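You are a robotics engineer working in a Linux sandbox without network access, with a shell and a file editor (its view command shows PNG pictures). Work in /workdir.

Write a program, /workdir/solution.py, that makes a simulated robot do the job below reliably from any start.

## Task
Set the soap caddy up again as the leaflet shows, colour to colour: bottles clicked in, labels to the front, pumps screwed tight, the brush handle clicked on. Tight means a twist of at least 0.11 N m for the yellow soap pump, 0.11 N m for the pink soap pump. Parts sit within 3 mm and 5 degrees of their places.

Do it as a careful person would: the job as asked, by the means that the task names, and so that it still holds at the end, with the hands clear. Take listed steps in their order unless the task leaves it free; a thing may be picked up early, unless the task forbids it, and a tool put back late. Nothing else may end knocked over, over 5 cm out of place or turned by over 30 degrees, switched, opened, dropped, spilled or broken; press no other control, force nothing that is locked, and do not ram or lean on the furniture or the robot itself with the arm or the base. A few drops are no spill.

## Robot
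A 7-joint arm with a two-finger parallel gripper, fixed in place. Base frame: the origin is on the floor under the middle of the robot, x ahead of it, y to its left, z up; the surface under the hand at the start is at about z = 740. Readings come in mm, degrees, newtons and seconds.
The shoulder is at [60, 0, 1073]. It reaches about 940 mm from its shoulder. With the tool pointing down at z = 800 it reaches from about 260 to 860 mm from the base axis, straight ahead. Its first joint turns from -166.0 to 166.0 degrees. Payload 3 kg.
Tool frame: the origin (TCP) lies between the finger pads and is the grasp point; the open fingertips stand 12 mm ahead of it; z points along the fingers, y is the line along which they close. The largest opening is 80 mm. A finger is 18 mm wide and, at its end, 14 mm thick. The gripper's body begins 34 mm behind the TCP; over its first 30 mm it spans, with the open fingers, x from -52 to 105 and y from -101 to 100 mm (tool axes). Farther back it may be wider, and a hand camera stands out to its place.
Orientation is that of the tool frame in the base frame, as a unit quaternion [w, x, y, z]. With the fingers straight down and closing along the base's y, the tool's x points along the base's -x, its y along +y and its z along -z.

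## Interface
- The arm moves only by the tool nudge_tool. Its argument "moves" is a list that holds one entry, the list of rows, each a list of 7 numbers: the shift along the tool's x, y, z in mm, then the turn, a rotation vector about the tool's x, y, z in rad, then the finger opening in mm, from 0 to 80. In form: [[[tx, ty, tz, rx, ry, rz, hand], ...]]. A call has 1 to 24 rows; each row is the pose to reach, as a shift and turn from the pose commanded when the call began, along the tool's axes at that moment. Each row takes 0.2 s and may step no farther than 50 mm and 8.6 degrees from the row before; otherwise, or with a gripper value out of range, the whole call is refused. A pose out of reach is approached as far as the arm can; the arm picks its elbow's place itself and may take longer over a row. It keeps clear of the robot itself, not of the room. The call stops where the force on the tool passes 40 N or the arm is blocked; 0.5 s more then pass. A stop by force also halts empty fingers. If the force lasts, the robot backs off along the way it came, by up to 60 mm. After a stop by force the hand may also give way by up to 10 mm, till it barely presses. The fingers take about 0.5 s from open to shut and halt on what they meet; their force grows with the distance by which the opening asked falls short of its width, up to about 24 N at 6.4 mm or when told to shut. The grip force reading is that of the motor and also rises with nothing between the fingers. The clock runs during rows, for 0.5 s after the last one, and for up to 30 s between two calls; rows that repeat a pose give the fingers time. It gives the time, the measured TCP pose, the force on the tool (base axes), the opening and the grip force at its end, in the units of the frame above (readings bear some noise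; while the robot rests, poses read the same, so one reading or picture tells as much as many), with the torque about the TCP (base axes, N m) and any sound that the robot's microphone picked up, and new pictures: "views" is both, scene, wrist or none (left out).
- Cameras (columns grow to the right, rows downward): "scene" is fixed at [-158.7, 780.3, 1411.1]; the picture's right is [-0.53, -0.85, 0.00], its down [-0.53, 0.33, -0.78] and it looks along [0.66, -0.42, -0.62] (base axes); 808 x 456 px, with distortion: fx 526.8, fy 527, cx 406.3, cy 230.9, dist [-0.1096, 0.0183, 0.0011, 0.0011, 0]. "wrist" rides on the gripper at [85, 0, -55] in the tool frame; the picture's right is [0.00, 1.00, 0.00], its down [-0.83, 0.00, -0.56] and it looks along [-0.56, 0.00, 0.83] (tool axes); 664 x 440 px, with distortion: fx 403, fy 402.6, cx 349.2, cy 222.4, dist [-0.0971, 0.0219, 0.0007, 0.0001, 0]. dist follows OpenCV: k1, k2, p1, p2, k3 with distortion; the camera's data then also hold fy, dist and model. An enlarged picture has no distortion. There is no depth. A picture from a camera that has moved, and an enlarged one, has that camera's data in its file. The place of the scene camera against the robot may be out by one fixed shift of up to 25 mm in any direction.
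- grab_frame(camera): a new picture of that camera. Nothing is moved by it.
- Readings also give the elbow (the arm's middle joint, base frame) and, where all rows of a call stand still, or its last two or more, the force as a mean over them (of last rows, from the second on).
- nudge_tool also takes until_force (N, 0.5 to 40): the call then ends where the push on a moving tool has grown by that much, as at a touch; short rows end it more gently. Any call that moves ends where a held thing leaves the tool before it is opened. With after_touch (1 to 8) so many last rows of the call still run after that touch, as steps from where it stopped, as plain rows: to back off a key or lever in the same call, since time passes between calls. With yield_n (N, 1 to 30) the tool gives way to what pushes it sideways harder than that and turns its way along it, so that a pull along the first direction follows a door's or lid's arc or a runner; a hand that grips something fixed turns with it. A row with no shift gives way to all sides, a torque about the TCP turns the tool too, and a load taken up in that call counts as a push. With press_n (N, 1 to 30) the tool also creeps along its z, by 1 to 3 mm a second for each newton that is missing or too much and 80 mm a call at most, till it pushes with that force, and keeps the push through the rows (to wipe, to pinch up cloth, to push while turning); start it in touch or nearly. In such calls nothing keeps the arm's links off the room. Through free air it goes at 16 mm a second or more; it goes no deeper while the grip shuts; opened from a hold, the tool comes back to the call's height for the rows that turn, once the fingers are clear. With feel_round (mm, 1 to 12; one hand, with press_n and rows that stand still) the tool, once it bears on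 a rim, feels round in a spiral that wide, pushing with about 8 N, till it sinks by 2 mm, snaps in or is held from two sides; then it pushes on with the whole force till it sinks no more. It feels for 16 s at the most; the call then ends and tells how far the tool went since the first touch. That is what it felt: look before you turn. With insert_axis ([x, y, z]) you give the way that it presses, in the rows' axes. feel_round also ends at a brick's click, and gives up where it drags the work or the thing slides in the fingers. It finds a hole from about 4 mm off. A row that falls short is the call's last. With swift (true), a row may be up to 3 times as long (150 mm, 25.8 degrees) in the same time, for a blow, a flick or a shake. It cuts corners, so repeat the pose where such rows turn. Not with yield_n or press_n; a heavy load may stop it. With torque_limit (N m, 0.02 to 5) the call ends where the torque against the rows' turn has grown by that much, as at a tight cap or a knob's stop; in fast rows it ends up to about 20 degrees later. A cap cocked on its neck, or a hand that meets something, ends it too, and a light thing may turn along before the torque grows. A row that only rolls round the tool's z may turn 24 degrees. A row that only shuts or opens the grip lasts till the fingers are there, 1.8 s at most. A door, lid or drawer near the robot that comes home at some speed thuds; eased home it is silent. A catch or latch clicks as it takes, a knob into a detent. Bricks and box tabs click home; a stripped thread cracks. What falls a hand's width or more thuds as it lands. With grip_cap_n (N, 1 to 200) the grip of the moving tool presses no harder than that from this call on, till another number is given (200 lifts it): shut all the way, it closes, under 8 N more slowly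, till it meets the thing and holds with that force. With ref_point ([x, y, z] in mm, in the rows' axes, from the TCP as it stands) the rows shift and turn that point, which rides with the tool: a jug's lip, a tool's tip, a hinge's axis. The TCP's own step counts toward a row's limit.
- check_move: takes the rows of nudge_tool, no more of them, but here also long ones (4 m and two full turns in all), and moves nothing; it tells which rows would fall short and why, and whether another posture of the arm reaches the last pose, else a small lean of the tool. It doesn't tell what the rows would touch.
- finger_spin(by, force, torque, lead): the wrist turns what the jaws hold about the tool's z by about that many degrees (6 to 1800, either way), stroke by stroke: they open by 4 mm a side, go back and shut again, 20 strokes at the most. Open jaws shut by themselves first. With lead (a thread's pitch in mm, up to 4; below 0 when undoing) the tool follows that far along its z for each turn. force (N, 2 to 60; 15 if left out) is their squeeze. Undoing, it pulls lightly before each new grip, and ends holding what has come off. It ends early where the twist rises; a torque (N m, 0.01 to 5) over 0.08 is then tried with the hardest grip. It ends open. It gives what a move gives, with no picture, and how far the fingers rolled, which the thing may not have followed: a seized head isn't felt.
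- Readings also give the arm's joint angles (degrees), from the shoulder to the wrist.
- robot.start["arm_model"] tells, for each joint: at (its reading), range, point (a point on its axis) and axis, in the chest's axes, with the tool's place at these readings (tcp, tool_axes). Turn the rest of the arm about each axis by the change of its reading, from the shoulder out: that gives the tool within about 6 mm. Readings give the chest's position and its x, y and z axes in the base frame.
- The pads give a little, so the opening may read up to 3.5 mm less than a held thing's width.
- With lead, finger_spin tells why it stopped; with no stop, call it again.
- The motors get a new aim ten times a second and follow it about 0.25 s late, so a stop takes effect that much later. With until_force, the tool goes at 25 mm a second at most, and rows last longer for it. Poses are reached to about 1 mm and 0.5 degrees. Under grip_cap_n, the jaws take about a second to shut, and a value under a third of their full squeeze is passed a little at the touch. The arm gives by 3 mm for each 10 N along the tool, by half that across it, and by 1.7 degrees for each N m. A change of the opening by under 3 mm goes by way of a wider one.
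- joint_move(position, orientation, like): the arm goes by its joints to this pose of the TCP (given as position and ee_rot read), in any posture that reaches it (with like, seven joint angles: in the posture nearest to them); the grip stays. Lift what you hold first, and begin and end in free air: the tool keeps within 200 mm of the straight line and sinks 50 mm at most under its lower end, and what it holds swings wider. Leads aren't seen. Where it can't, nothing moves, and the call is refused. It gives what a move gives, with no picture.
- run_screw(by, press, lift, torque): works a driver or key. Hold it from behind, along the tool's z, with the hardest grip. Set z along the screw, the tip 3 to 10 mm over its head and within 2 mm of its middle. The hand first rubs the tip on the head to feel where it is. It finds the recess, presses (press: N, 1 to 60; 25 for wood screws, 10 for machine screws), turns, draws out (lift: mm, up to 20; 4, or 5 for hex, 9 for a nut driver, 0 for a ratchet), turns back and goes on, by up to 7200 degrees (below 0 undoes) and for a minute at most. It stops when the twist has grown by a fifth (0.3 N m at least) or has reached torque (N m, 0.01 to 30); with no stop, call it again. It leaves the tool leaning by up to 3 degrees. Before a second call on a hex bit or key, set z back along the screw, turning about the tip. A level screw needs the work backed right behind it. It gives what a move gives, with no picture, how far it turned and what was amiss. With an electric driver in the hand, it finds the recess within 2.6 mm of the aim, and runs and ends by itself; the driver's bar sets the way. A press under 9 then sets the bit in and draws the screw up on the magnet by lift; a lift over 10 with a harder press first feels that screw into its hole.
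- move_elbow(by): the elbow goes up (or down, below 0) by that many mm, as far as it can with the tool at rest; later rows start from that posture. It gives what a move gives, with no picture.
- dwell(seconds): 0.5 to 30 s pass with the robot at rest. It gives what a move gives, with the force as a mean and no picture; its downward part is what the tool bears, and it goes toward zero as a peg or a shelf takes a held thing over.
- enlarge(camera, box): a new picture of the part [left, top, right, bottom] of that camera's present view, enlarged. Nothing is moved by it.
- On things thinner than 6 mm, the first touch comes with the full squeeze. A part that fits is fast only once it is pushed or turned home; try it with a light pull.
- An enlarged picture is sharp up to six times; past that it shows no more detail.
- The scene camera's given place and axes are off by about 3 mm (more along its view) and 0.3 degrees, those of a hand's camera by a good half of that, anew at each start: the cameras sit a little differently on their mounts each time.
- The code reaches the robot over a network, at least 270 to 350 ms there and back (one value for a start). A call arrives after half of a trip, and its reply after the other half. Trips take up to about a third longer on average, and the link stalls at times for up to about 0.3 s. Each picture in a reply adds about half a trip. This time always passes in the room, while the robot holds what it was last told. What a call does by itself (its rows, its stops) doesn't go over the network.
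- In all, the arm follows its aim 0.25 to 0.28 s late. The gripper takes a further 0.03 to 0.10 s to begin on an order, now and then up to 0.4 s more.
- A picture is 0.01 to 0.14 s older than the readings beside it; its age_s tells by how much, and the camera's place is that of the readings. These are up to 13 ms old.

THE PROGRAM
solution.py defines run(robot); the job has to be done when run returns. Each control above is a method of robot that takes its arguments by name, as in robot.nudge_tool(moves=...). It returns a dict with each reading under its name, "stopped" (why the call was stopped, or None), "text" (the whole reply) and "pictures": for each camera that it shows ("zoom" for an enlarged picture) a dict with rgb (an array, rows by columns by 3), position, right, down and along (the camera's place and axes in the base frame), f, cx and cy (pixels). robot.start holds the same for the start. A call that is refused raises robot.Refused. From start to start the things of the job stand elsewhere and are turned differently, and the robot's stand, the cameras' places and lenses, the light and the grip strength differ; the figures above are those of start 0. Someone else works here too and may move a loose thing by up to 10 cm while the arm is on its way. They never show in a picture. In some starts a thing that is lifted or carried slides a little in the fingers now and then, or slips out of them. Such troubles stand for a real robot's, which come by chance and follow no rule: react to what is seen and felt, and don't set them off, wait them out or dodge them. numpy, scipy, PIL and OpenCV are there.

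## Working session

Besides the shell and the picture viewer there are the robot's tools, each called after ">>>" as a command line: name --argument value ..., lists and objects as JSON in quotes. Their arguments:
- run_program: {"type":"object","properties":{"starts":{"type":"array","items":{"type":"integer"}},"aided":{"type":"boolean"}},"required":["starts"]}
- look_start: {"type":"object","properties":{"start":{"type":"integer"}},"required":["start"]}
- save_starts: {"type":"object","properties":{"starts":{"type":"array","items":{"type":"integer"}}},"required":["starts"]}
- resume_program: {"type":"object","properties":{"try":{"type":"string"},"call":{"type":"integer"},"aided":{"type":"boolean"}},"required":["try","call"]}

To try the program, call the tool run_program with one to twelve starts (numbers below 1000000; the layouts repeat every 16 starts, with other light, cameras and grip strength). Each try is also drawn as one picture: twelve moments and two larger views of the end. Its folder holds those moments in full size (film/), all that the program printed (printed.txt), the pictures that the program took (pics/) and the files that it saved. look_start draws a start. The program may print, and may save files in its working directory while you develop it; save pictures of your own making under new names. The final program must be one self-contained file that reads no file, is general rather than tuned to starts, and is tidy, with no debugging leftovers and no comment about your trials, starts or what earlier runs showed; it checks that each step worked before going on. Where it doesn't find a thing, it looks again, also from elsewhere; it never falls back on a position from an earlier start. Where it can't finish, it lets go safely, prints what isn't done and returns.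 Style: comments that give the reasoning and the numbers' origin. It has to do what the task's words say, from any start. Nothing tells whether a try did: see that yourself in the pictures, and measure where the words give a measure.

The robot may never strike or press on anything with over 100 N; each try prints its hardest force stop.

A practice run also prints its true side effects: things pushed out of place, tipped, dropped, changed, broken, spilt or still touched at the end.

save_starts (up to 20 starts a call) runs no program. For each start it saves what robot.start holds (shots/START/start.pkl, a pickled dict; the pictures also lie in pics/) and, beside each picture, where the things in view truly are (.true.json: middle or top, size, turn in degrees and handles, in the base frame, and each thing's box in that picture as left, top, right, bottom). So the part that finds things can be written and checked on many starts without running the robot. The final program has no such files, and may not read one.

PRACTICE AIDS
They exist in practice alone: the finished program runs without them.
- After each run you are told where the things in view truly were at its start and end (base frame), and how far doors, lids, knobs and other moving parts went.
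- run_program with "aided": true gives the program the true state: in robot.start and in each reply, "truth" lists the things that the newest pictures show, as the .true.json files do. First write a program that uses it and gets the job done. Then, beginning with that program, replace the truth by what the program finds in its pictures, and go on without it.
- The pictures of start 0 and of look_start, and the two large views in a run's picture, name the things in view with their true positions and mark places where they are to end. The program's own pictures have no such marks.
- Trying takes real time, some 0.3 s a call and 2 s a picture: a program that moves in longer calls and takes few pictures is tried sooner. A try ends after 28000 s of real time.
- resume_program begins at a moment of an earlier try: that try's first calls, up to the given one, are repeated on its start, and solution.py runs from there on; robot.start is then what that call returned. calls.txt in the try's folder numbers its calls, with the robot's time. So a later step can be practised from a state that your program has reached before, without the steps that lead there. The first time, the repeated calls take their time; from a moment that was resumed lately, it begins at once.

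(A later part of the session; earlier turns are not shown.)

```bash
cd /workdir; cat dev/g_job.py
```

```text
# ---------------------------------------------------------------------------
# Looking, and keeping track of where everything is
# ---------------------------------------------------------------------------

def leeway(mm, degrees, freedom):
    return np.repeat([mm, np.radians(degrees)], 3) * freedom


class Watcher:
    """Moves the hand through free air, takes pictures and keeps the things' poses up to date."""

    def __init__(self, robot):
        self.robot, self.arm, self.things = robot, Arm(robot), Things()
        self.kinematics = self.arm.kinematics
        self.cameras = {'wrist': Camera(2, 0.2), 'scene': Camera(20, 0.3)}
        self.held = self.in_hand = self.sought = self.grasp = self.table = None
        self.calibrated = False
        self.first_view = self.view(robot.start['pictures']['scene'], 'scene')

    def room(self, *but):
        return Room(self.things.others(self.held, *but), self.kinematics, self.first_view.given[:3, 3])

    def view(self, picture, camera):
        opening = float(round(self.arm.width))
        if camera == 'wrist':                  # the pads' ridges stand 2 mm proud
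            parts = [(fingers(max(0.0, opening - 3)), self.arm.pose), (fingers(opening), self.arm.pose)]
        else:
            parts = [(hand(opening), self.arm.pose), (self.kinematics.body(self.arm.joints), np.eye(4))]
        return View(picture, self.cameras[camera], parts)

    def look(self, camera='wrist'):
        """A picture of its own, since one that comes with a move may be from before the arm stood still."""
        reply = self.robot.grab_frame(camera=camera)
        self.arm.listen(reply)
        if self.held:
            self.held.pose = self.arm.pose @ self.in_hand
        return self.view(reply['pictures'][camera], camera)

    def travel(self, goal, floor=ABOVE_ALL):
        """Goes to a pose by a clear way. The empty hand crosses above everything, since things may have been
        moved; a held thing is carried no higher than it has to be, as long as all things' places are known."""
        arm = self.arm
        solids = [(hand(float(round(arm.width))), np.eye(4))]
        if self.held:
            solids.append((self.held.shape, self.in_hand))
            floor = TABLE + 15 if self.things.others() == self.things.all else floor
        arm.lift_elbow()
        for last in (bool(self.held), True):
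            for legs, path in itertools.islice(self.room().routes(arm.pose, arm.joints, goal, solids, floor), 6):
                if arm.can_follow(path):
                    for pose, rounds in legs:
                        if rounds or max(gap(arm.aim, pose)) > 2:
                            arm.reach(pose, rounds=rounds, step=35 if self.held else 48)
                    return
            if last:
                raise Trouble('there is no clear way for the ' + (self.held.name if self.held else 'hand'))
            self.repose(goal)

    def repose(self, goal):
        """Where no straight way leads, the arm goes by its joints to a plain posture on the goal's side, high
        enough for the 50 mm that such a move may sink."""
        arm, shoulder = self.arm, self.kinematics.shoulder
        high = ABOVE_ALL + 170
        plain = tool_pose(shoulder * [1, 1, 0] + 560 * unit((goal[:3, 3] - shoulder) * [1, 1, 0]) + high * Z,
                          yaw_and_tilt(goal)[0])
        arm.move(above_all(arm.pose), step=25)
        arm.move(raised(arm.pose, max(0, high - arm.pose[2, 3])))
        if lowest(hand(OPEN), arm.pose) < ABOVE_ALL + 50:
            arm.reach(shift(*(plain - arm.pose)[:3, 3] / 2) @ arm.pose)
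        arm.by_joints(plain, self.kinematics.solve([plain])[0][0])

    def survey(self, again=False):
        """Pictures from 540 mm of all of the table that is in reach; other ones the second time."""
        top = self.table or TableTop([self.first_view])
        offsets = top.points[top.inside > 0] - self.kinematics.shoulder
        offsets = offsets[np.hypot(*offsets.T[:2]) < 800]
        centre = heading(offsets.mean(0))
        # A picture reaches some 35 degrees round to each side.
        span = np.clip(np.percentile(wrap(heading(offsets.T) - centre), [3, 97]) + [18, -18], [-45, 20], [-20, 45])
        views = []
        for k, azimuth in enumerate(centre + np.linspace(*span, 5)):
            radius, elevation = ((560, 76), (780, 64))[(k + again) % 2]
            target = self.kinematics.shoulder * [1, 1, 0] + apply(turn(Z, azimuth), [radius, 0, TABLE])
            self.travel(eye_pose(target, azimuth, elevation, 540), floor=1060)
            views.append(self.look())
        return views

    def refine(self, thing, views, freedom=None, mm=6.0):
        """Fits a thing by its edges. One that stands on the table or in the caddy is level; one that hangs in
        the stand or on another part may lean a little."""
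        if freedom is None:
            level = np.abs(LEVELS - thing.pose[2, 3]).min() < 0.01
            freedom = TUMBLED if not thing.upright else STANDING if level else np.array([1, 1, 0.2, 0.1, 0.1, 1])
        fit({thing: leeway(mm, 2 * mm, freedom)}, views, self.things.others(thing),
            reaches=(4, 2.5, 1.5, 1, 0.6, 0.4)[0 if mm > 3 else 2:])

    def borne_out(self, thing, views):
        """A figure from 0 to 1; a true pose gets over 0.75, a false one seldom over 0.55."""
        colour, edge, shown = support(thing, views, self.things.others(thing))
        return colour * edge * min(1.0, shown / 0.5)

    def search(self, thing, views):
        """Tries the likely poses, then upright ones anywhere, then any at all. Tells whether it was found."""
        evidence = Evidence(thing, views, self.things.others(thing), None if thing.printed else self.table)
        size, caddy = max(10.0, thing.shape.radius / 5), self.things.caddy

        def rounds():
            yield thing.likely + self.usual_places(thing), None
            for height, freedom in ((thing.height, STANDING), (None, TUMBLED), (None, TUMBLED)):
                poses = evidence.guesses(2500 if height else 9000, height)
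                if len(poses) and (height or thing.holds):
                    yield [evidence.climb(poses, freedom, size, 40 if height else 120)[0]], freedom

        best, best_pose = 0.55, None
        for poses, freedom in rounds():
            for thing.pose in poses:
                for _ in range(2):
                    thing.pose = which_way(thing, views, self.things.others(thing))[0]
                    self.refine(thing, views, freedom)
                quality = self.borne_out(thing, views)
                # The empty tray's rim and shadows look much like the rack, so any other place for it comes first.
                if thing is self.things.rack and not thing.seated and caddy.pose is not None \
                        and caddy.covers(thing.middle):
                    quality = min(quality, 0.56) * thing.lifted
                if quality > best:
                    best, best_pose = quality, thing.pose
            if best > 0.72:
                break
        thing.pose, thing.views = best_pose, [view for view in views if view.camera is self.cameras['wrist']]
        if best_pose is not None:
            self.set_level(thing)
        return best_pose is not None

    def usual_places(self, thing):
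        """A pump or the handle may hang in any of the stand's holes."""
        stand = self.things.stand
        if stand.pose is None or thing.height == TABLE:
            return []
        return [stand.pose @ shift(x, 0, thing.height - TABLE) for x in STAND_HOLES]

    def set_level(self, thing):
        """A thing found within the fit's error of standing on the table or in the caddy does stand there. The
        sponge looks the same upside down: it is taken to have turned as little as can be."""
        if thing is self.things.sponge:
            top = thing.likely[0][:3, 2] if thing.likely else Z
            if thing.pose[:3, 2] @ top < 0 if abs(thing.pose[2, 2]) < 0.5 else thing.pose[2, 2] < 0:
                thing.pose = thing.pose @ about(thing.shape.middle * Z, turn(Y, 180))
        floor = min(LEVELS, key=lambda z: abs(thing.pose[2, 3] - z))
        if angle(thing.pose[:3, 2], Z) < 5 and abs(thing.pose[2, 3] - floor) < 3 and thing.height == TABLE:
            level = turn(Z, heading(thing.pose[:3, 0]))
            thing.pose = shift(*(thing.middle - apply(level, thing.shape.middle))[:2], floor) @ level

    def look_at(self, thing, earlier=(), distance=250):
        """A close picture from above everything: from a side that shows the thing well and is unlike
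        those of the earlier views."""
        room, middle, options = self.room(), thing.middle, []
        others, points = self.things.others(thing), apply(thing.pose, thing.shape.skin[::20])
        sides = [unit(view.pose[:3, 3] - middle) for view in earlier]
        for azimuth, elevation in itertools.product(range(0, 360, 30), (56, 42, 72)):
            pose = eye_pose(middle, azimuth, elevation, distance)
            lacking = max(0, ABOVE_ALL - lowest(hand(OPEN), pose)) / np.sin(np.radians(elevation))
            pose = eye_pose(middle, azimuth, elevation, distance + lacking)
            eye = (pose @ HAND_CAMERA)[:3, 3]
            hidden = np.zeros(len(points), bool)
            for other in others:
                hidden |= other.shape.hides(*(apply(inverse(other.pose), p) for p in (points, eye)))
            new = min([angle(eye - middle, side) for side in sides] + [60])
            mm, degrees = gap(self.arm.pose, pose)
            options.append((3 * hidden.mean() - new / 20 + abs(elevation - 54) / 40 + degrees / 400, pose))
        reach, postures = room.reach([pose for _, pose in options], rise=0)
        for k in np.argsort([cost for cost, _ in options] + reach)[:12]:
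            pose = options[k][1]
            if reach[k] < np.inf and room.clearance(hand(OPEN), [pose]) > 15 and room.arm_clear([postures[k]]):
                self.travel(pose)
                return self.look()
        raise Trouble('there is no place from which to look at the ' + thing.name)

    def tell_way(self, thing):
        """Turns a thing's pose to where its label, spout or dark side is, if its views show that. A spout is
        too thin to be told from afar."""
        pose, lead = which_way(thing, thing.views, self.things.others(thing))
        note('way', thing.name, lead)
        close = any(np.linalg.norm(view.pose[:3, 3] - thing.middle) < 400 for view in thing.views)
        sure = close and lead > 0.35 if thing.spouted else lead > 0.25
        if sure or not thing.way_known:
            thing.pose, thing.way_known = pose, sure
        return thing.way_known

    def find(self, thing):
        """Looks for a thing from where the hand is, then over the whole table, then again from elsewhere.
        What seems to be it is looked at closely from two sides."""
        for attempt in range(3):
            views = [self.look('scene')] + (self.survey(again=attempt == 2) if attempt else [self.look()])
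            if not self.search(thing, views) and not self.suspect(thing, views):
                continue
            close = [self.look_at(thing)]
            close.append(self.look_at(thing, close))
            thing.forget()
            if self.search(thing, close):
                return
        raise Trouble('the %s is not to be found' % thing.name)

    def suspect(self, thing, views):
        """Takes the best match by colour alone as a place worth a closer look."""
        evidence = Evidence(thing, views, self.things.others(thing), self.table)
        poses = evidence.guesses(6000)
        if len(poses):
            pose, score = evidence.climb(poses, TUMBLED)
            thing.pose = pose if score > 0.25 else None
        return thing.pose is not None

    def know(self, thing):
        """Makes sure of a thing's pose and of which way it faces."""
        if thing.pose is None:
            self.find(thing)
        for _ in range(4):
            if thing.way_known or self.tell_way(thing):
                return
            view = self.look_at(thing, thing.views)
            self.confirm(thing, view)
        if not self.tell_way(thing):
            raise Trouble('it does not show which way the %s faces' % thing.name)

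    def confirm(self, thing, view, mm=6.0):
        """Betters a thing's pose by a new close view; it is trouble if it isn't there any more."""
        before = thing.pose
        self.refine(thing, [view], mm=mm)
        if not thing.way_known:
            thing.pose = which_way(thing, thing.views + [view], self.things.others(thing))[0]
        if self.borne_out(thing, [view]) < 0.5:
            thing.pose = before
            thing.forget()
            raise Trouble('the %s is not where it was' % thing.name)
        moved = np.linalg.norm(thing.middle - apply(before, thing.shape.middle)) > 3
        thing.views = [view] if moved else thing.views + [view]
        self.refine(thing, thing.views[-3:], mm=2)

    def review(self, views):
        """Forgets whatever the views plainly show not to be in its place; that is trouble."""
        def missing(thing, view):
            others = self.things.others(thing)
            if np.linalg.norm(view.pose[:3, 3] - thing.middle) > 450:
                return vacated(thing, view, others)
            colour, edge, shown = support(thing, [view], others)
            return shown > 0.5 and (colour < 0.45 or edge < 0.35)

        gone = [thing for thing in self.things.others(self.held) if any(missing(thing, view) for view in views)]
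        for thing in gone:
            thing.forget()
        if gone:
            raise Trouble('moved: ' + ', '.join(thing.name for thing in gone))

    def look_round(self):
        """Finds everything, then corrects both cameras' places by the things' edges."""
        things = self.things
        views = self.survey()
        self.table = TableTop(views)
        for thing in things.all:
            thing.forget()
        for thing in things.all:
            self.search(thing, views)
        if things.leaflet.pose is None:
            self.search(things.leaflet, views + [self.look('scene')])
        if things.caddy.pose is None:
            views += self.survey(again=True)
            if not self.search(things.caddy, views):
                raise Trouble('the caddy is not to be found')
        # Seen from all sides, the caddy only stays in one place if the hand's camera is where it is taken to be.
        close = []
        for _ in range(4):
            close.append(self.look_at(things.caddy, close, distance=330))
        standing = [thing for thing in things.others(things.leaflet) if thing.pose[2, 3] == TABLE]
        fit({thing: leeway(5, 5, STANDING) for thing in standing}, views + close, things.others(*standing),
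            [self.cameras['wrist']], reaches=(3, 2, 1.5, 1, 0.6, 0.4))
        for thing in things.others():
            if self.borne_out(thing, close) > 0.6:
                thing.views += close
            if thing not in standing:
                self.refine(thing, thing.views)
        self.place_scene_camera(self.look('scene'))
        self.calibrated = True

    def place_scene_camera(self, view):
        """It may be out by 25 mm: first the shift that suits the colours best, then the edges."""
        known, camera = self.things.others(), view.camera
        shifts = twisted(np.c_[list(itertools.product(range(-28, 29, 4), repeat=3)), np.zeros((15 ** 3, 3))])
        shifts = shifts[np.linalg.norm(shifts[:, :3, 3], axis=1) < 31]
        colours = view.unexplained([], None)
        best = shifts[sum(thing.marks.score(shifts @ thing.pose, view, colours) for thing in known).argmax()]
        camera.correction = shift(*(-best[:3, 3] @ view.given[:3, :3]))
        fit({thing: np.zeros(6) for thing in known if not thing.printed}, [view], [self.things.leaflet][:
            self.things.leaflet in known], [camera], reaches=(4, 3, 2, 1.5))
        if self.things.leaflet in known:
            self.refine(self.things.leaflet, self.things.leaflet.views + [view])
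```

```bash
cd /workdir; sed -n 1,260p dev/h_work.py
```

```text
# ---------------------------------------------------------------------------
# Handling
# ---------------------------------------------------------------------------

THREAD_TURN = 900.0                            # degrees from the thread's first catch to tight, roughly
THREAD_SINK = (COLLAR_LOOSE - COLLAR_TIGHT) / THREAD_TURN
TIGHT = 0.11                                   # N m, as the task asks
TWIST_NOISE = 0.021                            # N m, the scatter of one reading


class Handler(Watcher):
    """Takes things, carries them and sets them down."""

    def choose(self, thing, goals=None, holds=None, ignoring=()):
        return next(self.room(thing, *ignoring).plans(thing, goals, holds), None)

    def approach(self, thing, grasp):
        """Brings the open fingers round a thing. It may have been moved while the arm was on its way, so
        there is a look from above everything and another from just before it."""
        arm, before = self.arm, grasp.pose @ shift(z=-way_out(thing, grasp))
        self.grasp, self.sought = grasp, thing
        arm.asked, planned = spread(grasp.width), thing.pose @ before
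        self.travel(above_all(planned))
        for near, pose in ((False, before), (True, grasp.pose)):
            views = [self.look()] + ([] if near else [self.look('scene')])
            self.review(views)
            if near or support(thing, views[:1], self.things.others(thing))[2] > 0.6:
                self.confirm(thing, views[0], mm=3 if near else 6)
            if gap(planned, thing.pose @ before)[0] > 5:
                raise Trouble('the %s has shifted' % thing.name)
            if arm.creep(thing.pose @ pose):
                raise Trouble('the fingers touched something on the way to the ' + thing.name)
        arm.settle(thing.pose @ grasp.pose)

    def close_on(self, thing, grasp):
        """The pads give by up to 3.5 mm."""
        self.arm.grip(0.0)
        thing.lifted = self.arm.width > 2
        if not grasp.width - 5 < self.arm.width < grasp.width + 2.5:
            raise Trouble('the fingers closed to %.0f mm on the %s' % (self.arm.width, thing.name))

    def take(self, thing, grasp):
        arm = self.arm
        self.approach(thing, grasp)
        self.held, self.origin = thing, thing.pose
        thing.seated = thing.fast = False
        self.in_hand = inverse(arm.pose) @ thing.pose
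        self.close_on(thing, grasp)
        self.in_hand = inverse(arm.pose) @ thing.pose
        arm.reach(raised(arm.pose, self.room().headroom(thing, thing.pose)), step=10)
        self.look_in_hand()

    def look_in_hand(self):
        """Measures how the thing lies in the hand now. Between flat pads it can slide, and turn about the
        line along which they close, but hardly move otherwise."""
        thing, arm, view = self.held, self.arm, self.look()
        if arm.width < self.grasp.width - 8:
            raise Trouble('the %s is not in the fingers' % thing.name)
        others, expected = self.things.others(thing), thing.pose
        sliding, best = np.array([1, 0.2, 1, 0.2, 1, 0.1]), (0, thing.pose)
        for searched in (False, True):
            if searched:
                evidence = Evidence(thing, [view], others, None)
                twists = evidence.random.normal(size=(1500, 6)) * leeway(8, 15, sliding ** 2)
                thing.pose = evidence.climb(arm.pose @ twisted(twists) @ self.in_hand, sliding ** 2, 4,
                                            axes=arm.pose[:3, :3])[0]
            fit({thing: leeway(2, 2, sliding)}, [view], others, frame=arm.pose, reaches=(3, 2, 1.2, 0.7, 0.4, 0.3))
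            colour, edge, _ = support(thing, [view], others)
            best = max(best, (colour * edge, thing.pose), key=lambda pair: pair[0])
            if best[0] > 0.75:
                break
        thing.pose = best[1] if best[0] > 0.4 else expected
        self.in_hand = inverse(arm.pose) @ thing.pose
        note('in hand', thing.name, best[0], twist_of(inverse(arm.pose) @ thing.pose @ inverse(expected) @ arm.pose) * [1, 1, 1, 57, 57, 57])
        return view

    def track(self, base, view):
        """Measures a thing that may have been nudged, and gives its move, which what stands in it shares."""
        others, before = self.things.others(base), base.pose
        if support(base, [view], others)[2] < 0.15:
            return np.eye(4)
        self.refine(base, [view], STANDING, mm=3.5 if base is self.things.caddy else 1.5)
        moved = base.pose @ inverse(before)
        note('track', base.name, base.pose[:2, 3] - before[:2, 3], gap(before, base.pose)[1])
        for other in others:
            if other is not self.held and other.pose[2, 3] > before[2, 3] + 2 and base.covers(other.pose[:3, 3]):
                other.pose = moved @ other.pose
        return moved

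    def put(self, goal, bases=(), click=False):
        """Lowers the held thing into a pose, by feel for the last part. bases are the loose things that
        receive it, the lowest first, which are measured once more from close by."""
        thing, arm = self.held, self.arm
        hover = self.room().headroom(thing, goal)
        self.travel(raised(goal, hover) @ inverse(self.in_hand))
        for _ in range(3):
            view = self.look_in_hand()
            self.review([view])
            for base in bases:
                middle, moved = base.middle, self.track(base, view)
                goal = (moved if base is bases[0] else shift(*(base.middle - middle))) @ goal
            tool = goal @ inverse(self.in_hand)
            arm.reach(raised(tool, hover), step=10)
            arm.heard = []
            if hover > 18:
                arm.creep(raised(tool, 12))
            if self.seat(goal, click):
                thing.pose, thing.seated, thing.fast = goal, bool(bases), click
                return self.let_go()
            arm.reach(raised(arm.pose, tool[2, 3] + hover - arm.pose[2, 3]), step=8)
        raise Trouble('the %s does not go into its place' % thing.name)

    def seat(self, goal, click):
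        """Presses the held thing home and tells whether it is there. A catch takes 3 to 6 N to snap."""
        thing, arm = self.held, self.arm

        def on_rim():
            high = (arm.pose @ self.in_hand - goal)[2, 3]
            note('seat', thing.name, 'high', high, (arm.pose @ self.in_hand - goal)[:2, 3], arm.reading['force'], arm.heard)
            return high > thing.depth / 2 and not (click and arm.snapped)

        arm.press(6 if click else 4)
        if on_rim():                           # or so it seems, if it has slid down in the fingers
            self.look_in_hand()
            if on_rim():
                arm.press(8, feel_round=3)
        for force in (11, 16):
            if click and not arm.snapped and not on_rim():
                arm.press(force, rows=8)
        return arm.snapped if click else not on_rim()

    def let_go(self):
        """Opens, draws the fingers back off the thing, and looks where it has come to rest."""
        thing, arm = self.held, self.arm
        back = way_out(thing, Grasp(inverse(self.in_hand), self.grasp.width, 0))
        arm.grip(spread(self.grasp.width))
        self.held, thing.views = None, []
        arm.reach(arm.pose @ shift(z=-back), step=15)
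        thing.fast = thing.fast and arm.snapped
        self.confirm(thing, self.look(), mm=3)

    def resting_places(self, thing):
        """Where a thing may wait: a pump in the stand, anything else on a free part of the table."""
        room = self.room(thing)
        if thing in self.things.pumps.values():
            around = self.room(thing, self.things.stand)
            places = [place @ S for place in self.usual_places(thing) for S in turns(24)]
            return [place for place in places if around.clearance(thing.shape, [place]) > 3]
        spots = self.table.points[::8, ::8][self.table.seen[::8, ::8]]
        spots = spots[self.table.holds(spots, 70) & (np.abs(np.hypot(*(spots - self.kinematics.shoulder).T[:2]) - 580) < 130)]
        standing = np.vstack([cloud[::10, :2] for _, _, cloud in room.clouds] + [thing.middle[None, :2]])
        free = np.array([np.linalg.norm(standing - spot[:2], axis=1).min() for spot in spots])
        order = np.argsort(np.linalg.norm(spots - thing.middle, axis=1) / 8 - np.minimum(free, 140))
        return [shift(*spots[k]) @ S for k in order[:3] if free[k] > 65 for S in turns(12)]

    def set_aside(self, thing):
        """Stands a thing where it is easier to take. Tells whether there was a way to."""
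        self.know(thing)
        places = self.resting_places(thing)
        plan = places and self.choose(thing, places)
        if plan:
            self.take(thing, plan.grasp)
            self.put(plan.goal)
        return bool(plan)

    def bring(self, thing, goals, bases, click=False):
        """Takes a thing to one of the goal poses. If no one grasp serves at both ends, a loose part that is
        in the way is moved first, or the thing itself is set down and taken anew."""
        self.know(thing)
        plan = self.choose(thing, goals)
        if not plan:
            loose = [other for other in self.things.others(thing, *bases) if other.holds and not self.in_place(other)]
            in_way = (other for other in loose if self.choose(thing, goals, ignoring=[other]))
            if not any(map(self.set_aside, in_way)) and not self.set_aside(thing):
                raise Trouble('there is no way to take the ' + thing.name)
            plan = self.choose(thing, goals)
            if not plan:
                raise Trouble('there is no way yet to take the %s to its place' % thing.name)
        note('plan', thing.name, plan.cost, 'tilt', np.degrees(yaw_and_tilt(plan.grasp.pose)[1]), plan.grasp.pose[:3, 3])
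        self.take(thing, plan.grasp)
        self.put(plan.goal, bases, click)

    def put_back(self):
        """Sets the held thing down where it came from or on a free place, and at the last where it is."""
        arm, thing = self.arm, self.held
        for goal in [self.origin] + self.resting_places(thing)[::7] + [None]:
            if not self.held or arm.width < self.grasp.width - 8:
                return
            try:
                if goal is None:
                    arm.creep(raised(arm.pose, TABLE - lowest(thing.shape, arm.pose @ self.in_hand)))
                else:
                    arm.move(raised(arm.pose, self.room().headroom(thing, arm.pose @ self.in_hand)), step=10)
                    self.put(goal)
            except Trouble as trouble:
                print('putting the %s back: %s' % (thing.name, trouble))

    def free_hand(self):
        """After trouble: lets go safely, and takes the hand up above everything."""
        arm = self.arm
        if self.held:
            self.put_back()
        if self.held:
            self.held.pose = arm.pose @ self.in_hand
            self.held.forget()
            self.held = None
        if arm.asked == 0:
            arm.grip(spread(arm.width))
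        if lowest(hand(OPEN), arm.pose) < ABOVE_ALL - 5:
            arm.move(arm.pose @ shift(z=-40), step=10)
            arm.move(above_all(arm.pose), step=25)
        arm.grip(OPEN)


# ---------------------------------------------------------------------------
# The job
# ---------------------------------------------------------------------------

Step = collections.namedtuple('Step', 'name done do')


class Job(Handler):
    def __init__(self, robot):
        super().__init__(robot)
        self.thread = THREAD_TURN              # as last measured
        self.turned = {}                       # degrees, for each pump that sits on its bottle's thread
        self.astray = set()                    # pumps that are to come off again
        self.restarts = collections.Counter()
        self.pressed = {}                      # for each bottle, the pops heard until it was last pressed home
        self.inspected, self.failures = False, collections.Counter()

    def place_of(self, thing):
        """Where the leaflet shows a part."""
        things = self.things
        places = {things.rack: (TRAY, 0, 0), things.sponge: (TRAY, 0, RACK_PLATE), things.head: (CUP, 0, 0),
                  things.handle: (CUP, 0, STUD_SEAT)}
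        for colour, x in SOCKET.items():
            places[things.bottles[colour]], places[things.pumps[colour]] = (x, 0, 0), (x, 0, COLLAR_TIGHT)
        return things.caddy.pose @ shift(z=FLOOR) @ shift(*places[thing])

    def usual_places(self, thing):
        places = super().usual_places(thing)
        if thing.holds and self.things.caddy.pose is not None:
            places.append(self.place_of(thing))
            if thing in self.things.pumps.values():
                places.append(raised(places[-1], COLLAR_LOOSE - COLLAR_TIGHT))
        return places

    def in_place(self, thing):
        """Within the task's 3 mm and 5 degrees."""
        if thing.pose is None or self.things.caddy.pose is None:
            return False
        mm, degrees = thing.off(self.place_of(thing))
        return mm < 3 and degrees < 5

    def set_in(self, thing, base=None, click=False):
        """A part that goes on or into another loose part is centred on where that one really is."""
        goal, bases = self.place_of(thing), [self.things.caddy]
```

```bash
cd /workdir; sed -n 261,500p dev/h_work.py; cat dev/dev.py dev/rec.py dev/note.py dev/build.sh dev/ed.py
```

```text
        if base:
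            goal = shift(*((base.middle - apply(self.place_of(base), base.shape.middle)) * [1, 1, 0])) @ goal
            bases.append(base)
        self.bring(thing, goal @ thing.same, bases, click)

    @staticmethod
    def sits_on(pump, bottle):
        if pump.pose is None or bottle.pose is None:
            return False
        x, y, z = apply(inverse(bottle.pose), pump.pose[:3, 3])
        return np.hypot(x, y) < 5 and abs(z - COLLAR_LOOSE) < 12

    def started(self, pump, bottle):
        return self.sits_on(pump, bottle) and pump in self.turned and pump not in self.astray

    def start_pump(self, pump, bottle):
        """The thread catches wherever the pump is set on, so the spout starts as far round from the front as
        the thread will turn it. A pump that is on already is undone first."""
        for _ in range(14):
            if not self.sits_on(pump, bottle) or self.turned.get(pump, 0) <= 0:
                break
            self.stroke(pump, bottle, -20 - self.turned[pump])
            sunk = self.read_thread(pump, bottle)
            if sunk > max(0, self.turned[pump]) + 180:
                self.turned[pump] = sunk
        else:
            raise Trouble('the %s does not come off' % pump.name)
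        self.turned.pop(pump, None)
        self.astray.discard(pump)
        self.bring(pump, [bottle.pose @ shift(z=COLLAR_LOOSE) @ turn(Z, self.thread)], [self.things.caddy, bottle])
        self.turned[pump] = 0.0

    def read_thread(self, pump, bottle):
        """Measures a pump on its bottle, and tells by its height how many degrees it has gone down the thread."""
        view = self.look()
        self.track(bottle, view)
        self.confirm(pump, view, mm=3)
        self.tell_way(pump)
        self.refine(pump, [view], np.array([0.3, 0.3, 1, 0.1, 0.1, 1]))
        note('thread', self.turned[pump], (bottle.pose[2, 3] + COLLAR_LOOSE - pump.pose[2, 3]) / THREAD_SINK, heading(pump.pose[:3, 0]), heading(bottle.pose[:3, 0]))
        return (bottle.pose[2, 3] + COLLAR_LOOSE - pump.pose[2, 3]) / THREAD_SINK

    def plan_stroke(self, pump, wanted):
        """The grasp, clear of the spout and along the pump's axis, from which the wrist turns farthest."""
        room, options = self.room(pump), []
        steps = np.copysign(np.arange(0, min(300, abs(wanted) + 15), 15), wanted)
        low, high = self.kinematics.limits[:, 6]
        for yaw in (90, 270, 65, 115, 245, 295):
            grasp = grasps((0, 0, 17.5), 34, [yaw], leans=[0], backs=[0])[0]
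            tools = pump.pose @ grasp.pose @ np.array([turn(Z, by) for by in steps])
            (q,), (spare,) = self.kinematics.solve(tools[:1])
            if spare > 5 and room.visit(tools[0], grasp, 55, 3) < np.inf:
                free = [low + 12 < q[6] + by < high - 12 and room.clearance(hand(spread(34)), [tool]) > 5
                        for by, tool in zip(steps, tools)]
                options.append((min(abs(wanted), 15 * ((free + [False]).index(False) - 1)), grasp))
        by, grasp = max(options, key=lambda option: option[0], default=(0, None))
        if by <= 0:
            raise Trouble('there is no room to turn the ' + pump.name)
        return grasp, np.copysign(by, wanted)

    def stroke(self, pump, bottle, wanted):
        """Takes a pump by its collar and turns it along its thread by as much of so many degrees as the wrist
        allows. Tells whether it came to be tight."""
        self.know(pump)
        arm, pump.fast = self.arm, False
        self.pressed.pop(bottle, None)
        sunk = THREAD_SINK * np.clip(self.turned[pump], 0, THREAD_TURN)
        pump.pose = shift(*bottle.pose[:3, 3]) @ shift(z=COLLAR_LOOSE - sunk) @ turn(Z, heading(pump.pose[:3, 0]))
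        grasp, by = self.plan_stroke(pump, wanted)
        tool, arm.asked = pump.pose @ grasp.pose, spread(grasp.width)
        self.travel(above_all(tool))
        if arm.creep(tool):
            pump.forget()
            raise Trouble('the fingers touched the ' + pump.name)
        arm.settle(tool)
        self.close_on(pump, grasp)
        start, stopped, count = arm.pose, False, self.turned[pump]
        if by < 0:
            self.roll(-6, 1.5)
            self.roll(by + 6, 10)
        else:                                  # a stop comes a quarter of a second late: short rows near the end
            ends = np.clip(self.thread + np.array([-np.inf, -120, -12, 12, np.inf]) - count, 0, by)
            stopped = any(map(self.roll, np.diff(ends), (10, 4, 1, 4)))
        rolled = wrap(heading(start[:3, 0]) - heading(arm.pose[:3, 0]) - by / 2) + by / 2
        self.turned[pump] += rolled
        pump.pose, pump.views = pump.pose @ turn(Z, -rolled) @ shift(z=-THREAD_SINK * rolled), []
        note('stroke', by, self.turned[pump], stopped, arm.reading['force'], arm.reading['wrist_torque'], arm.heard)
        tight = stopped and self.tighten()
        arm.grip(spread(grasp.width))
        arm.reach(above_all(arm.aim), step=25)
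        return tight

    def roll(self, by, step):
        """Turns clockwise, seen from above, and sinks with the thread; tells whether the twist rose."""
        while abs(by) > 0.1:
            part = np.clip(by, -24 * step, 24 * step)
            rows = min(24, int(np.ceil(abs(part) / step)))
            twists = np.arange(1, rows + 1)[:, None] / rows * [0, 0, part * THREAD_SINK, 0, 0, np.radians(part)]
            if self.arm.nudge(twists, **({'torque_limit': TIGHT + TWIST_NOISE} if by > 0 else {})):
                return True
            by -= part
        return False

    def tighten(self):
        """Goes on in steps of 0.6 degrees, each worth up to 0.2 N m, till the twist is enough beyond doubt.
        The pads may slip at little more than is asked; then it takes the mean of many readings to tell."""
        felt = []
        for _ in range(24):
            self.arm.nudge([[0, 0, 0, 0, 0, np.radians(0.6)]] * 2)
            felt.append(self.arm.twist)
            counts = np.arange(1, len(felt) + 1)
            if (np.cumsum(felt[::-1]) / counts > TIGHT + 4 * TWIST_NOISE / np.sqrt(counts)).any():
                note('tighten', np.array(felt))
                return True
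        note('not tight', np.array(felt))
        return False

    def screw(self, pump, bottle):
        """Turns the pump down stroke by stroke till it is tight. It has to come off again if it doesn't sink
        with its turning, jams on the way, or ends with its spout astray."""
        for _ in range(12):
            tight = self.stroke(pump, bottle, max(60, self.thread + 30 - self.turned[pump]))
            sunk = self.read_thread(pump, bottle)
            if sunk < (THREAD_TURN if tight else min(self.turned[pump], THREAD_TURN)) - 300:
                self.astray.add(pump)
                raise Trouble('the %s does not follow its thread' % pump.name)
            if tight:
                break
        else:
            raise Trouble('the %s does not get tight' % pump.name)
        pump.fast, pump.way_known = True, False
        self.know(pump)
        short = wrap(heading(pump.pose[:3, 0]) - heading(bottle.pose[:3, 0]))
        note('tight', short, self.thread)
        if abs(short) > 2:
            self.thread -= short
        if abs(short) > 3.5 and self.restarts[pump] < 2:
            self.restarts[pump] += 1
            self.astray.add(pump)

    def click_again(self, bottle, pump):
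        """Handling a pump makes its bottle's catch pop open, so the bottle is taken from the side, under the
        pump, and pressed home again; the pads also square it up. A catch that still holds stays silent."""
        arm = self.arm
        holds = [g for z, cost in ((78, 0), (68, 0.5), (84, 1)) for g in grasps(
            (0, 0, z), 54, range(0, 360, 90), cost, leans=(38, -38, 46, -46, 54, -54, 62, -62), backs=(14, 20, 26))]
        plan = self.choose(bottle, holds=holds)
        if not plan:
            raise Trouble('there is no way to press the ' + bottle.name)
        note('side', plan.cost, np.degrees(yaw_and_tilt(plan.grasp.pose)[1]), plan.grasp.pose[:3, 3])
        self.approach(bottle, plan.grasp)
        square = self.place_of(bottle) @ inverse(bottle.pose)
        arm.reach(square @ arm.aim)
        arm.heard = []
        self.close_on(bottle, plan.grasp)
        for force in (7, 12, 17):
            if not arm.snapped:
                arm.press(force, rows=8)
                note('again', force, arm.reading['force'], arm.heard)
        arm.grip(spread(plan.grasp.width))
        arm.reach(arm.pose @ shift(z=-way_out(bottle, plan.grasp)), step=10)
        if arm.snapped or not arm.heard:
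            self.pressed[bottle] = arm.pops
        view = self.look()
        for thing in (bottle, pump):
            thing.pose, thing.views = square @ thing.pose, []
        self.confirm(bottle, view, mm=3)
        self.confirm(pump, view, mm=3)

    def inspect(self):
        """Measures the finished caddy from three sides, with every part free to be off in any way."""
        things, views = self.things, []
        for _ in range(3):
            views.append(self.look_at(things.caddy, views, distance=300))
        self.review(views)
        self.refine(things.caddy, views)
        for part in filter(lambda thing: thing.holds, things.others()):
            part.views = views
            self.tell_way(part)
            fit({part: leeway(1.5, 2, TUMBLED)}, views, things.others(part))
            note('inspect', part.name, part.off(self.place_of(part)), self.borne_out(part, views))
        self.inspected = True

    def steps(self):
        """Looking comes first, then the leaflet's order."""
        things, at, partial = self.things, self.in_place, functools.partial
        pairs = list(zip(things.pumps.values(), things.bottles.values()))

        def placing(thing, done, base=None, click=False):
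            return Step('%s %s' % (thing.name, 'clicked in place' if click else 'in place'), done,
                        partial(self.set_in, thing, base, click))

        def found(thing):                      # the job can be done without the leaflet and the stand
            spare = thing in (things.leaflet, things.stand) and self.failures[thing.name + ' found'] > 1
            return thing.pose is not None or spare

        steps = [Step('the table looked over', lambda: self.calibrated, self.look_round)]
        steps += [Step(thing.name + ' found', partial(found, thing), partial(self.find, thing)) for thing in things.all]
        steps += [placing(thing, lambda t=thing: at(t) and (t.seated or t is not things.rack), base)
                  for thing, base in ((things.rack, None), (things.sponge, things.rack), (things.head, None))]
        steps += [placing(bottle, lambda p=pump, b=bottle: at(b) and (b.fast or self.sits_on(p, b)), click=True)
                  for pump, bottle in pairs]
        for pump, bottle in pairs:
            steps += [Step(pump.name + ' on its bottle', partial(self.started, pump, bottle),
                           partial(self.start_pump, pump, bottle)),
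                      Step(pump.name + ' tight', lambda p=pump: p.fast, partial(self.screw, pump, bottle))]
        steps += [Step(bottle.name + ' still clicked in', lambda b=bottle: self.pressed.get(b) == self.arm.pops,
                       partial(self.click_again, bottle, pump)) for pump, bottle in pairs]
        steps.append(placing(things.handle, lambda: at(things.handle) and things.handle.fast, things.head, True))
        return steps + [Step('the result checked', lambda: self.inspected, self.inspect)]

    def work(self):
        """Always does the first step that isn't done, so that what comes undone is made good. It gives up
        when a step has failed seven times, and tells which steps are left."""
        steps = self.steps()
        for _ in range(100):
            step = next((step for step in steps if not step.done()), None)
            if step is None or self.failures[step.name] == 7:
                break
            self.inspected, self.sought = False, None
            try:
                step.do()
            except (Trouble, self.robot.Refused) as trouble:
                print('%s: %s' % (step.name, trouble))
                if self.sought and self.failures[step.name]:
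                    self.sought.spoilt.append(self.grasp)
                self.free_hand()
            self.failures[step.name] += not step.done()
            note('done', step.name, step.done())
        self.free_hand()
        return [step.name for step in steps if not step.done()]


def run(robot):
    missing = Job(robot).work()
    print('Not done: ' + ', '.join(missing) if missing else 'The caddy is set up.')
import glob,pickle,time,json,sys,os
def src(*names): return ''.join(open('/workdir/dev/%s.py'%n).read() for n in names)
def unpack(rep):
    rep=dict(rep)
    if rep.get('pictures'): rep['pictures']={k:dict(p,rgb=cv2.imdecode(np.frombuffer(p['rgb'],np.uint8),1)) for k,p in rep['pictures'].items()}
    return rep
def load(pat): return [(n,k,unpack(r)) for n,k,r in pickle.load(open(sorted(glob.glob('/workdir/runs/%s/log.pkl'%pat))[-1],'rb'))]
PAL=[(170,170,170),(30,100,190),(140,210,220),(0,230,255),(180,105,255),(200,0,130),(60,0,50),(140,80,30),(0,0,0)]
def rgb(v): return (np.exp(v.light)-20).clip(0,255).astype('uint8')[...,::-1].copy()
def draw(v,things,scale=1,reach=0.8):
    im=cv2.resize(rgb(v),None,fx=scale,fy=scale)
    for t in things:
        e=Edges(t,v,[o for o in things if o is not t],reach)
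        for (a,b),s,o,px in zip((v.project(e.points)+.5)*scale-.5,e.strength,e.off,e.pixel):
            cv2.circle(im,(int(round(a*8)),int(round(b*8))),6,(0,255,0) if s>0.1 and abs(o)<max(.8,px) else (0,0,255),-1,cv2.LINE_AA,3)
    return im
def tile(ims,cols,name,maxw=2000):
    h=max(i.shape[0] for i in ims); w=max(i.shape[1] for i in ims)
    ims=[np.pad(i,((0,h-i.shape[0]),(0,w-i.shape[1]),(0,0))) for i in ims]
    while len(ims)%cols: ims.append(np.zeros_like(ims[0]))
    m=np.vstack([np.hstack(ims[r:r+cols]) for r in range(0,len(ims),cols)])
    if m.shape[1]>maxw: m=cv2.resize(m,None,fx=maxw/m.shape[1],fy=maxw/m.shape[1],interpolation=cv2.INTER_AREA)
    cv2.imwrite('/workdir/tmp/'+name,m)
NAMES={'soap caddy':'caddy','sponge rack':'rack','scouring sponge':'sponge','dish soap bottle':'yellow bottle','hand soap bottle':'pink bottle','yellow soap pump':'yellow pump','pink soap pump':'pink pump'}
def truths(log):
    out={}
    for n,k,r in log:
        for t in r.get('truth') or []: out[NAMES.get(t['name'],t['name'])]=t
    return out
def err(t,tr):
    if t.pose is None: return 'NONE'
    if t.name not in tr: return '(no truth) %s %.0f'%(t.middle.round(),heading(t.pose[:3,0]))
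    q=tr[t.name]; m=t.middle
    if 'pump' in t.name: m=apply(t.pose,[0,-10,-11])
    dy=wrap((heading(t.pose[:3,0])-q['yaw'])*len(t.same))/len(t.same) if len(t.same)<9 else 0
    return 'd %s yaw %.1f tilt %.0f/%d'%((m-q['centre']).round(1),dy,angle(t.pose[:3,2],Z),q['tilt'])
ALL=('a_geom','b_things','c_arm','d_vision','e_thing','f_plan','g_job','h_work','note')
def boot(g):
    for n in ALL: exec(compile(src(n),'/workdir/dev/%s.py'%n,'exec'),g)
    g['_ECHO']=True; np.set_printoptions(precision=2, suppress=True, linewidth=170)
class Stub:
    class Refused(Exception): pass
    def __init__(s,start): s.start=start
def rawload(pat): return pickle.load(open(sorted(glob.glob('/workdir/runs/%s/log.pkl'%pat))[-1],'rb'))
def show(log,a,b,thing=None):
    for i in range(a,b+1):
        n,k,r=log[i][:3]; s='%d %s'%(i,n[:5])
        if n=='nudge_tool':
            m=np.array(k['moves'][0]); s+=' %dx%s g%.0f %s'%(len(m),np.r_[m[-1,:3],np.degrees(m[-1,3:6])].round(1).tolist(),m[-1,6],{a[:6]:b for a,b in k.items() if a!='moves'} or '')
        if 'position' in r and n!='grab_frame':
            T=reading_pose(r); s+=' t%.1f p%s y%.1f f%s tq%.2f w%.1f'%(r['t'],r['position'],yaw_and_tilt(T)[0],r.get('mean force',r['force']),r['wrist_torque'][2],r['grip_width'])
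        if r.get('stopped'): s+=' STOP '+r['stopped'][:70]
        s+=''.join(' H:'+h for h in re.findall(r'heard: ([^\n;]*)',r.get('text','')))
        if n=='grab_frame':
            s+=' '+k['camera']
            for t in r.get('truth') or []:
                if thing and NAMES.get(t['name'],t['name'])==thing: s+=' true %s yaw %s tilt %s inhand %s'%(t['centre'],t['yaw'],t['tilt'],apply(inverse(reading_pose(r)),t['centre']).round(1) if 'position' in r else '')
        _print(s.replace(', ',','))
def tt(log,a,b,*names):
    for i in range(a,min(b+1,len(log))):
        r=log[i][2]; q=[(NAMES.get(t['name'],t['name']),t['centre'],t['yaw'],t['tilt']) for t in r.get('truth') or [] if NAMES.get(t['name'],t['name']) in names]
        if q: _print(i,log[i][1].get('camera',''),str(q).replace('.0','').replace(', ',','))
_CACHE={}
def at(run,i,after=0):
    """The job as it was just before call i+after, with the arm as at call i; and the view if call i is a picture."""
    if run not in _CACHE:
        _CACHE.clear(); log=rawload(run); J=Job(Stub(unpack(log[0][2]))); vs=[]
        for n,k,r in log[:26]:
            if 'position' in r: J.arm.note(r)
            if n=='grab_frame' and len(vs)<5: vs.append(J.view(unpack(r)['pictures']['wrist'],'wrist'))
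        J.table=TableTop(vs); _CACHE[run]=log,pickle.load(open('/workdir/runs/%s/states.pkl'%run,'rb')),J
    log,states,J=_CACHE[run]; s=states[i+after]; by={t.name:t for t in J.things.all}
    for n,(p,w,f) in s['things'].items(): by[n].pose,by[n].way_known,by[n].fast,by[n].views=p,w,f,[]
    for k,c in s['cams'].items(): J.cameras[k].correction=c
    J.held=by.get(s['held']); J.in_hand=s['in_hand']; J.grasp=s['grasp'] and Grasp(*s['grasp']); J.sought=by.get(s['sought']); J.by=by; J.log=log
    J.arm.note(next(r for n,k,r in log[i::-1] if 'position' in r)); J.arm.aim=J.arm.pose
    if J.held: J.held.pose=J.arm.pose@J.in_hand
    J.tr=truths(log[max(0,i-60):i+1])
    n,k,r=log[i]
    return J,(J.view(unpack(r)['pictures'][k['camera']],k['camera']) if n=='grab_frame' else None)
def zoom(v,point,things=(),mm=70,px=330):
    c=v.project(point); h=mm*v.f/np.linalg.norm(v.pose[:3,3]-point); s=px/2/h; M=np.array([[s,0,px/2-c[0]*s],[0,s,px/2-c[1]*s]])
    im=cv2.warpAffine(rgb(v),M,(px,px),flags=cv2.INTER_CUBIC)
    for t in things:
        e=Edges(t,v,[o for o in things if o is not t],0.8)
        for p,st,o,pix in zip(v.project(e.points),e.strength,e.off,e.pixel): cv2.circle(im,tuple((M@np.r_[p,1]).round().astype(int).tolist()),1,(0,255,0) if st>0.1 and abs(o)<max(.8,pix) else (0,0,255),-1)
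    return im
def classes(v): return np.array(PAL,np.uint8)[v.colours]


# ---- dev only: record all calls and replies
import pickle as _pk, time as _tm, traceback as _tb, copy as _cp
class _Rec:
    def __init__(s, r): s._r=r; s.states={}; s.start=r.start; s.Refused=r.Refused; s.log=[('start',{},s._pack(r.start))]
    def _pack(s, rep):
        rep=dict(rep)
        if rep.get('pictures'): rep['pictures']={k:dict(p,rgb=cv2.imencode('.png',p['rgb'])[1].tobytes()) for k,p in rep['pictures'].items()}
        return rep
    def __getattr__(s, n):
        f=getattr(s._r,n)
        def g(**kw):
            if _JOBS: s.states[len(s.log)]=_state(_JOBS[-1])
            try: rep=f(**kw)
            except s.Refused as e:
                s.log.append((n,kw,{'refused':str(e)})); print('REFUSED',n,e); raise
            s.log.append((n,kw,s._pack(rep))); return rep
        return g
_JOBS=[]; _init=Job.__init__
def _job_init(self,robot): _init(self,robot); _JOBS.append(self)
Job.__init__=_job_init
def _state(J): return dict(things={t.name:(t.pose,t.way_known,t.fast) for t in J.things.all},cams={k:c.correction for k,c in J.cameras.items()},held=J.held and J.held.name,in_hand=J.in_hand,grasp=J.grasp and tuple(J.grasp),sought=J.sought and J.sought.name)
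_run=run
def run(robot):
    global _NOTES_AT
    r=_Rec(robot); _NOTES_AT=lambda:len(r.log)-1; t=_tm.process_time()
    try: _run(r)
    except BaseException: _tb.print_exc(file=__import__('sys').stdout)
    finally:
        open('notes.txt','w').write('\n'.join(_NOTES)+'\n'); _pk.dump(r.log,open('log.pkl','wb')); _pk.dump(r.states,open('states.pkl','wb')); print('calls',len(r.log)-1,'cpu %.0f'%(_tm.process_time()-t))


def note(*a):
    _NOTES.append(' '.join(('%.2f' % x if isinstance(x, (float, np.floating)) else str(np.round(x, 2).tolist()) if isinstance(x, (np.ndarray, tuple)) else str(x)) for x in a))
    _NOTES[-1]='[%d] '%_NOTES_AT()+_NOTES[-1]
    if _ECHO: _print(_NOTES[-1])
_NOTES=[]; _ECHO=False; _NOTES_AT=lambda:0; _print=print
def print(*a,**k):
    if _ECHO: return _print(*a,**k)
    if 'file' not in k: note('PRINT',*a)
    if not _ECHO: _print(*a,**k)
cd /workdir/dev; cat a_geom.py b_things.py c_arm.py d_vision.py e_thing.py f_plan.py g_job.py h_work.py note.py rec.py > ../solution.py; python -m pyflakes ../solution.py 2>/dev/null; python -c "compile(open('../solution.py').read(),'s','exec')"
def ed(name,*pairs):
    p='/workdir/dev/%s.py'%name; s=open(p).read()
    for a,b in zip(pairs[::2],pairs[1::2]):
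        assert s.count(a)==1,(s.count(a),a)
        s=s.replace(a,b)
    open(p,'w').write(s)
def swap(name,start,end,new):
    p='/workdir/dev/%s.py'%name; s=open(p).read(); assert s.count(start)==1,(s.count(start),start); a=s.index(start); b=s.index(end,a+1) if end else len(s)
    open(p,'w').write(s[:a]+new+s[b:])
```

```bash
cd /workdir; export OMP_NUM_THREADS=1 OPENBLAS_NUM_THREADS=1; ls runs | tail -30; cat tmp/thr.py; python tmp/thr.py 031_start4 031_start1 031_start11 031_start12 2>&1 | tail -40
```

```text
015_start12
016_start12
017_start12
018_start12
019_start12
020_start12
021_start12
022_start12
023_start12
024_start100
024_start101
024_start102
024_start103
024_start96
024_start97
024_start98
024_start99
025_start0
026_start0
027_start0
028_start0
029_start4
029_start7
030_start4
031_start1
031_start11
031_start12
031_start4
031_start7
031_start9
exec(open('/workdir/dev/dev.py').read()); boot(globals())
for run in sys.argv[1:]:
    log=rawload(run); notes=open(sorted(glob.glob('/workdir/runs/%s/notes.txt'%run))[-1]).read().split('\n')
    _print('==',run); line=''; cur=None
    def tr(i,name):
        for j in range(i,0,-1):
            for t in log[j][2].get('truth') or []:
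                if NAMES.get(t['name'],t['name'])==name: return t
    for n in notes:
        m=re.match(r'\[(\d+)\] (\w+) (.*)',n)
        if not m: continue
        i=int(m[1])
        if m[2]=='seat' and 'pump' in n: 
            c=m[3].split()[0]
            if cur==i: continue
            cur=i; _print(line); p,b=tr(i+3,c+' pump'),tr(i+3,c+' bottle'); last=p['yaw']-b['yaw']; tot=0
            line='%d %s start %d z%d:'%(i,c[0],last%360,p['centre'][2])
        if m[2]=='stroke':
            by=float(m[3].split()[0]); turned=float(m[3].split()[1])
        if m[2]=='thread':
            p,b=tr(i,c+' pump'),tr(i,c+' bottle'); now=p['yaw']-b['yaw']; d=(last-now)%360
            if by<0: d=-((-d)%360)
            tot+=d; last=now
            line+=' [%.0f/%d z%d]'%(turned,tot,p['centre'][2]-800)
        if m[2]=='tight': line+=' TIGHT true %d seen %s;'%(wrap(last),m[3].split()[0])
    _print(line)
== 031_start4

213 y start 180 z849: [240/239 z47] [421/418 z45] [601/600 z44] [781/779 z43] [896/894 z42] TIGHT true 6 seen 6.81; [626/627 z45] [446/448 z46] [265/267 z48] [85/88 z49] [-20/-22 z49]
333 y start 178 z849: [240/237 z47] [420/418 z45] [600/597 z44] [780/777 z42] [896/893 z41] TIGHT true 5 seen 5.26; [626/627 z43] [446/448 z45] [266/267 z46] [86/86 z48] [-20/-18 z49]
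456 y start 170 z849: [225/223 z47] [420/418 z45] [585/583 z44] [781/778 z42] [889/891 z41] TIGHT true -1 seen -1.57;
541 p start 168 z849: [240/239 z47] [420/419 z46] [601/599 z45] [781/779 z43] [889/893 z42] TIGHT true -5 seen -3.87; [620/627 z45] [440/446 z45] [259/266 z46] [-11/-3 z49]
683 p start 113 z849: [180/179 z47] [360/359 z46] [540/539 z44] [721/720 z43] [890/892 z41] TIGHT true -59 seen -58.65; [620/624 z44] [350/355 z46] [65/71 z49] [-20/-13 z50]
827 p start 233 z849: [285/283 z46] [495/493 z45] [660/658 z43] [856/854 z42] [891/894 z41] TIGHT true 59 seen 59.88;
== 031_start1

217 y start 181 z849: [270/268 z46] [480/477 z45] [660/658 z44] [840/838 z43] [893/892 z42] TIGHT true 9 seen 9.66; [683/685 z44] [503/505 z46] [323/326 z47] [143/145 z49] [-20/-16 z50]
350 y start 171 z849: [285/282 z46] [465/462 z45] [660/657 z43] [840/837 z42] [890/889 z41] TIGHT true 2 seen 2.19;
443 p start 168 z849: [285/283 z46] [495/493 z45] [675/674 z43] [855/854 z42] [889/892 z41] TIGHT true -4 seen -3.86; [694/700 z44] [498/505 z46] [333/342 z47] [138/146 z49] [-20/-12 z50]
588 p start 173 z849: [285/282 z46] [495/493 z45] [675/674 z43] [855/853 z43] [892/891 z42] TIGHT true 2 seen -3.90; [696/698 z44] [517/520 z46] [336/340 z47] [156/160 z49] [-20/-16 z50]
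723 p start 175 z849: [285/283 z47] [496/493 z46] [676/673 z44] [856/852 z43] [892/892 z42] TIGHT true 3 seen 5.23;
== 031_start11

179 y start 179 z850: [285/284 z47] [495/493 z46] [675/672 z44] [855/851 z43] [905/900 z42] TIGHT true -1 seen -0.88;
282 p start 180 z850: [285/284 z47] [510/509 z46] [690/688 z44] [870/867 z43] [895/892 z42] TIGHT true 8 seen 7.03; [715/716 z44] [535/536 z45] [355/358 z47] [174/176 z47] [-6/-2 z50]
417 p start 174 z849: [270/271 z46] [495/495 z46] [691/691 z44] [856/854 z43] [890/893 z42] TIGHT true 1 seen 1.16;
== 031_start12

235 y start 181 z849: [255/255 z48] [451/450 z46] [736/734 z44] [901/894 z42] TIGHT true 7 seen -133.10; [691/688 z44] [512/508 z46] [331/328 z47] [151/146 z49] [-20/-23 z49]
351 y start 313 z849: [225/222 z47] [390/387 z45] [585/583 z44] [870/867 z41] [893/893 z41] TIGHT true 140 seen 136.89; [623/626 z43] [413/415 z45] [232/235 z48] [53/56 z49] [-20/-17 z50]
483 y start 174 z849: [255/254 z48] [435/434 z46] [615/613 z45] [795/791 z43] [895/893 z42] TIGHT true 1 seen -111.86;
560 p start 287 z849: [210/209 z47] [390/390 z45] [570/569 z45] [750/749 z44] [898/896 z42] TIGHT true 111 seen 107.40; [613/613 z45] [373/374 z47] [208/210 z48] [43/44 z49] [-20/-18 z50]
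684 p start 181 z849: [285/284 z46] [465/464 z45] [645/643 z44] [825/822 z43] [901/897 z42] TIGHT true 4 seen 5.04; [661/660 z44] [481/479 z46] [301/301 z47] [136/134 z48] [-20/-24 z49]
825 p start 179 z849: [270/269 z46] [465/464 z45] [645/645 z43] [825/825 z42] [895/894 z41] TIGHT true 5 seen 2.54;
```

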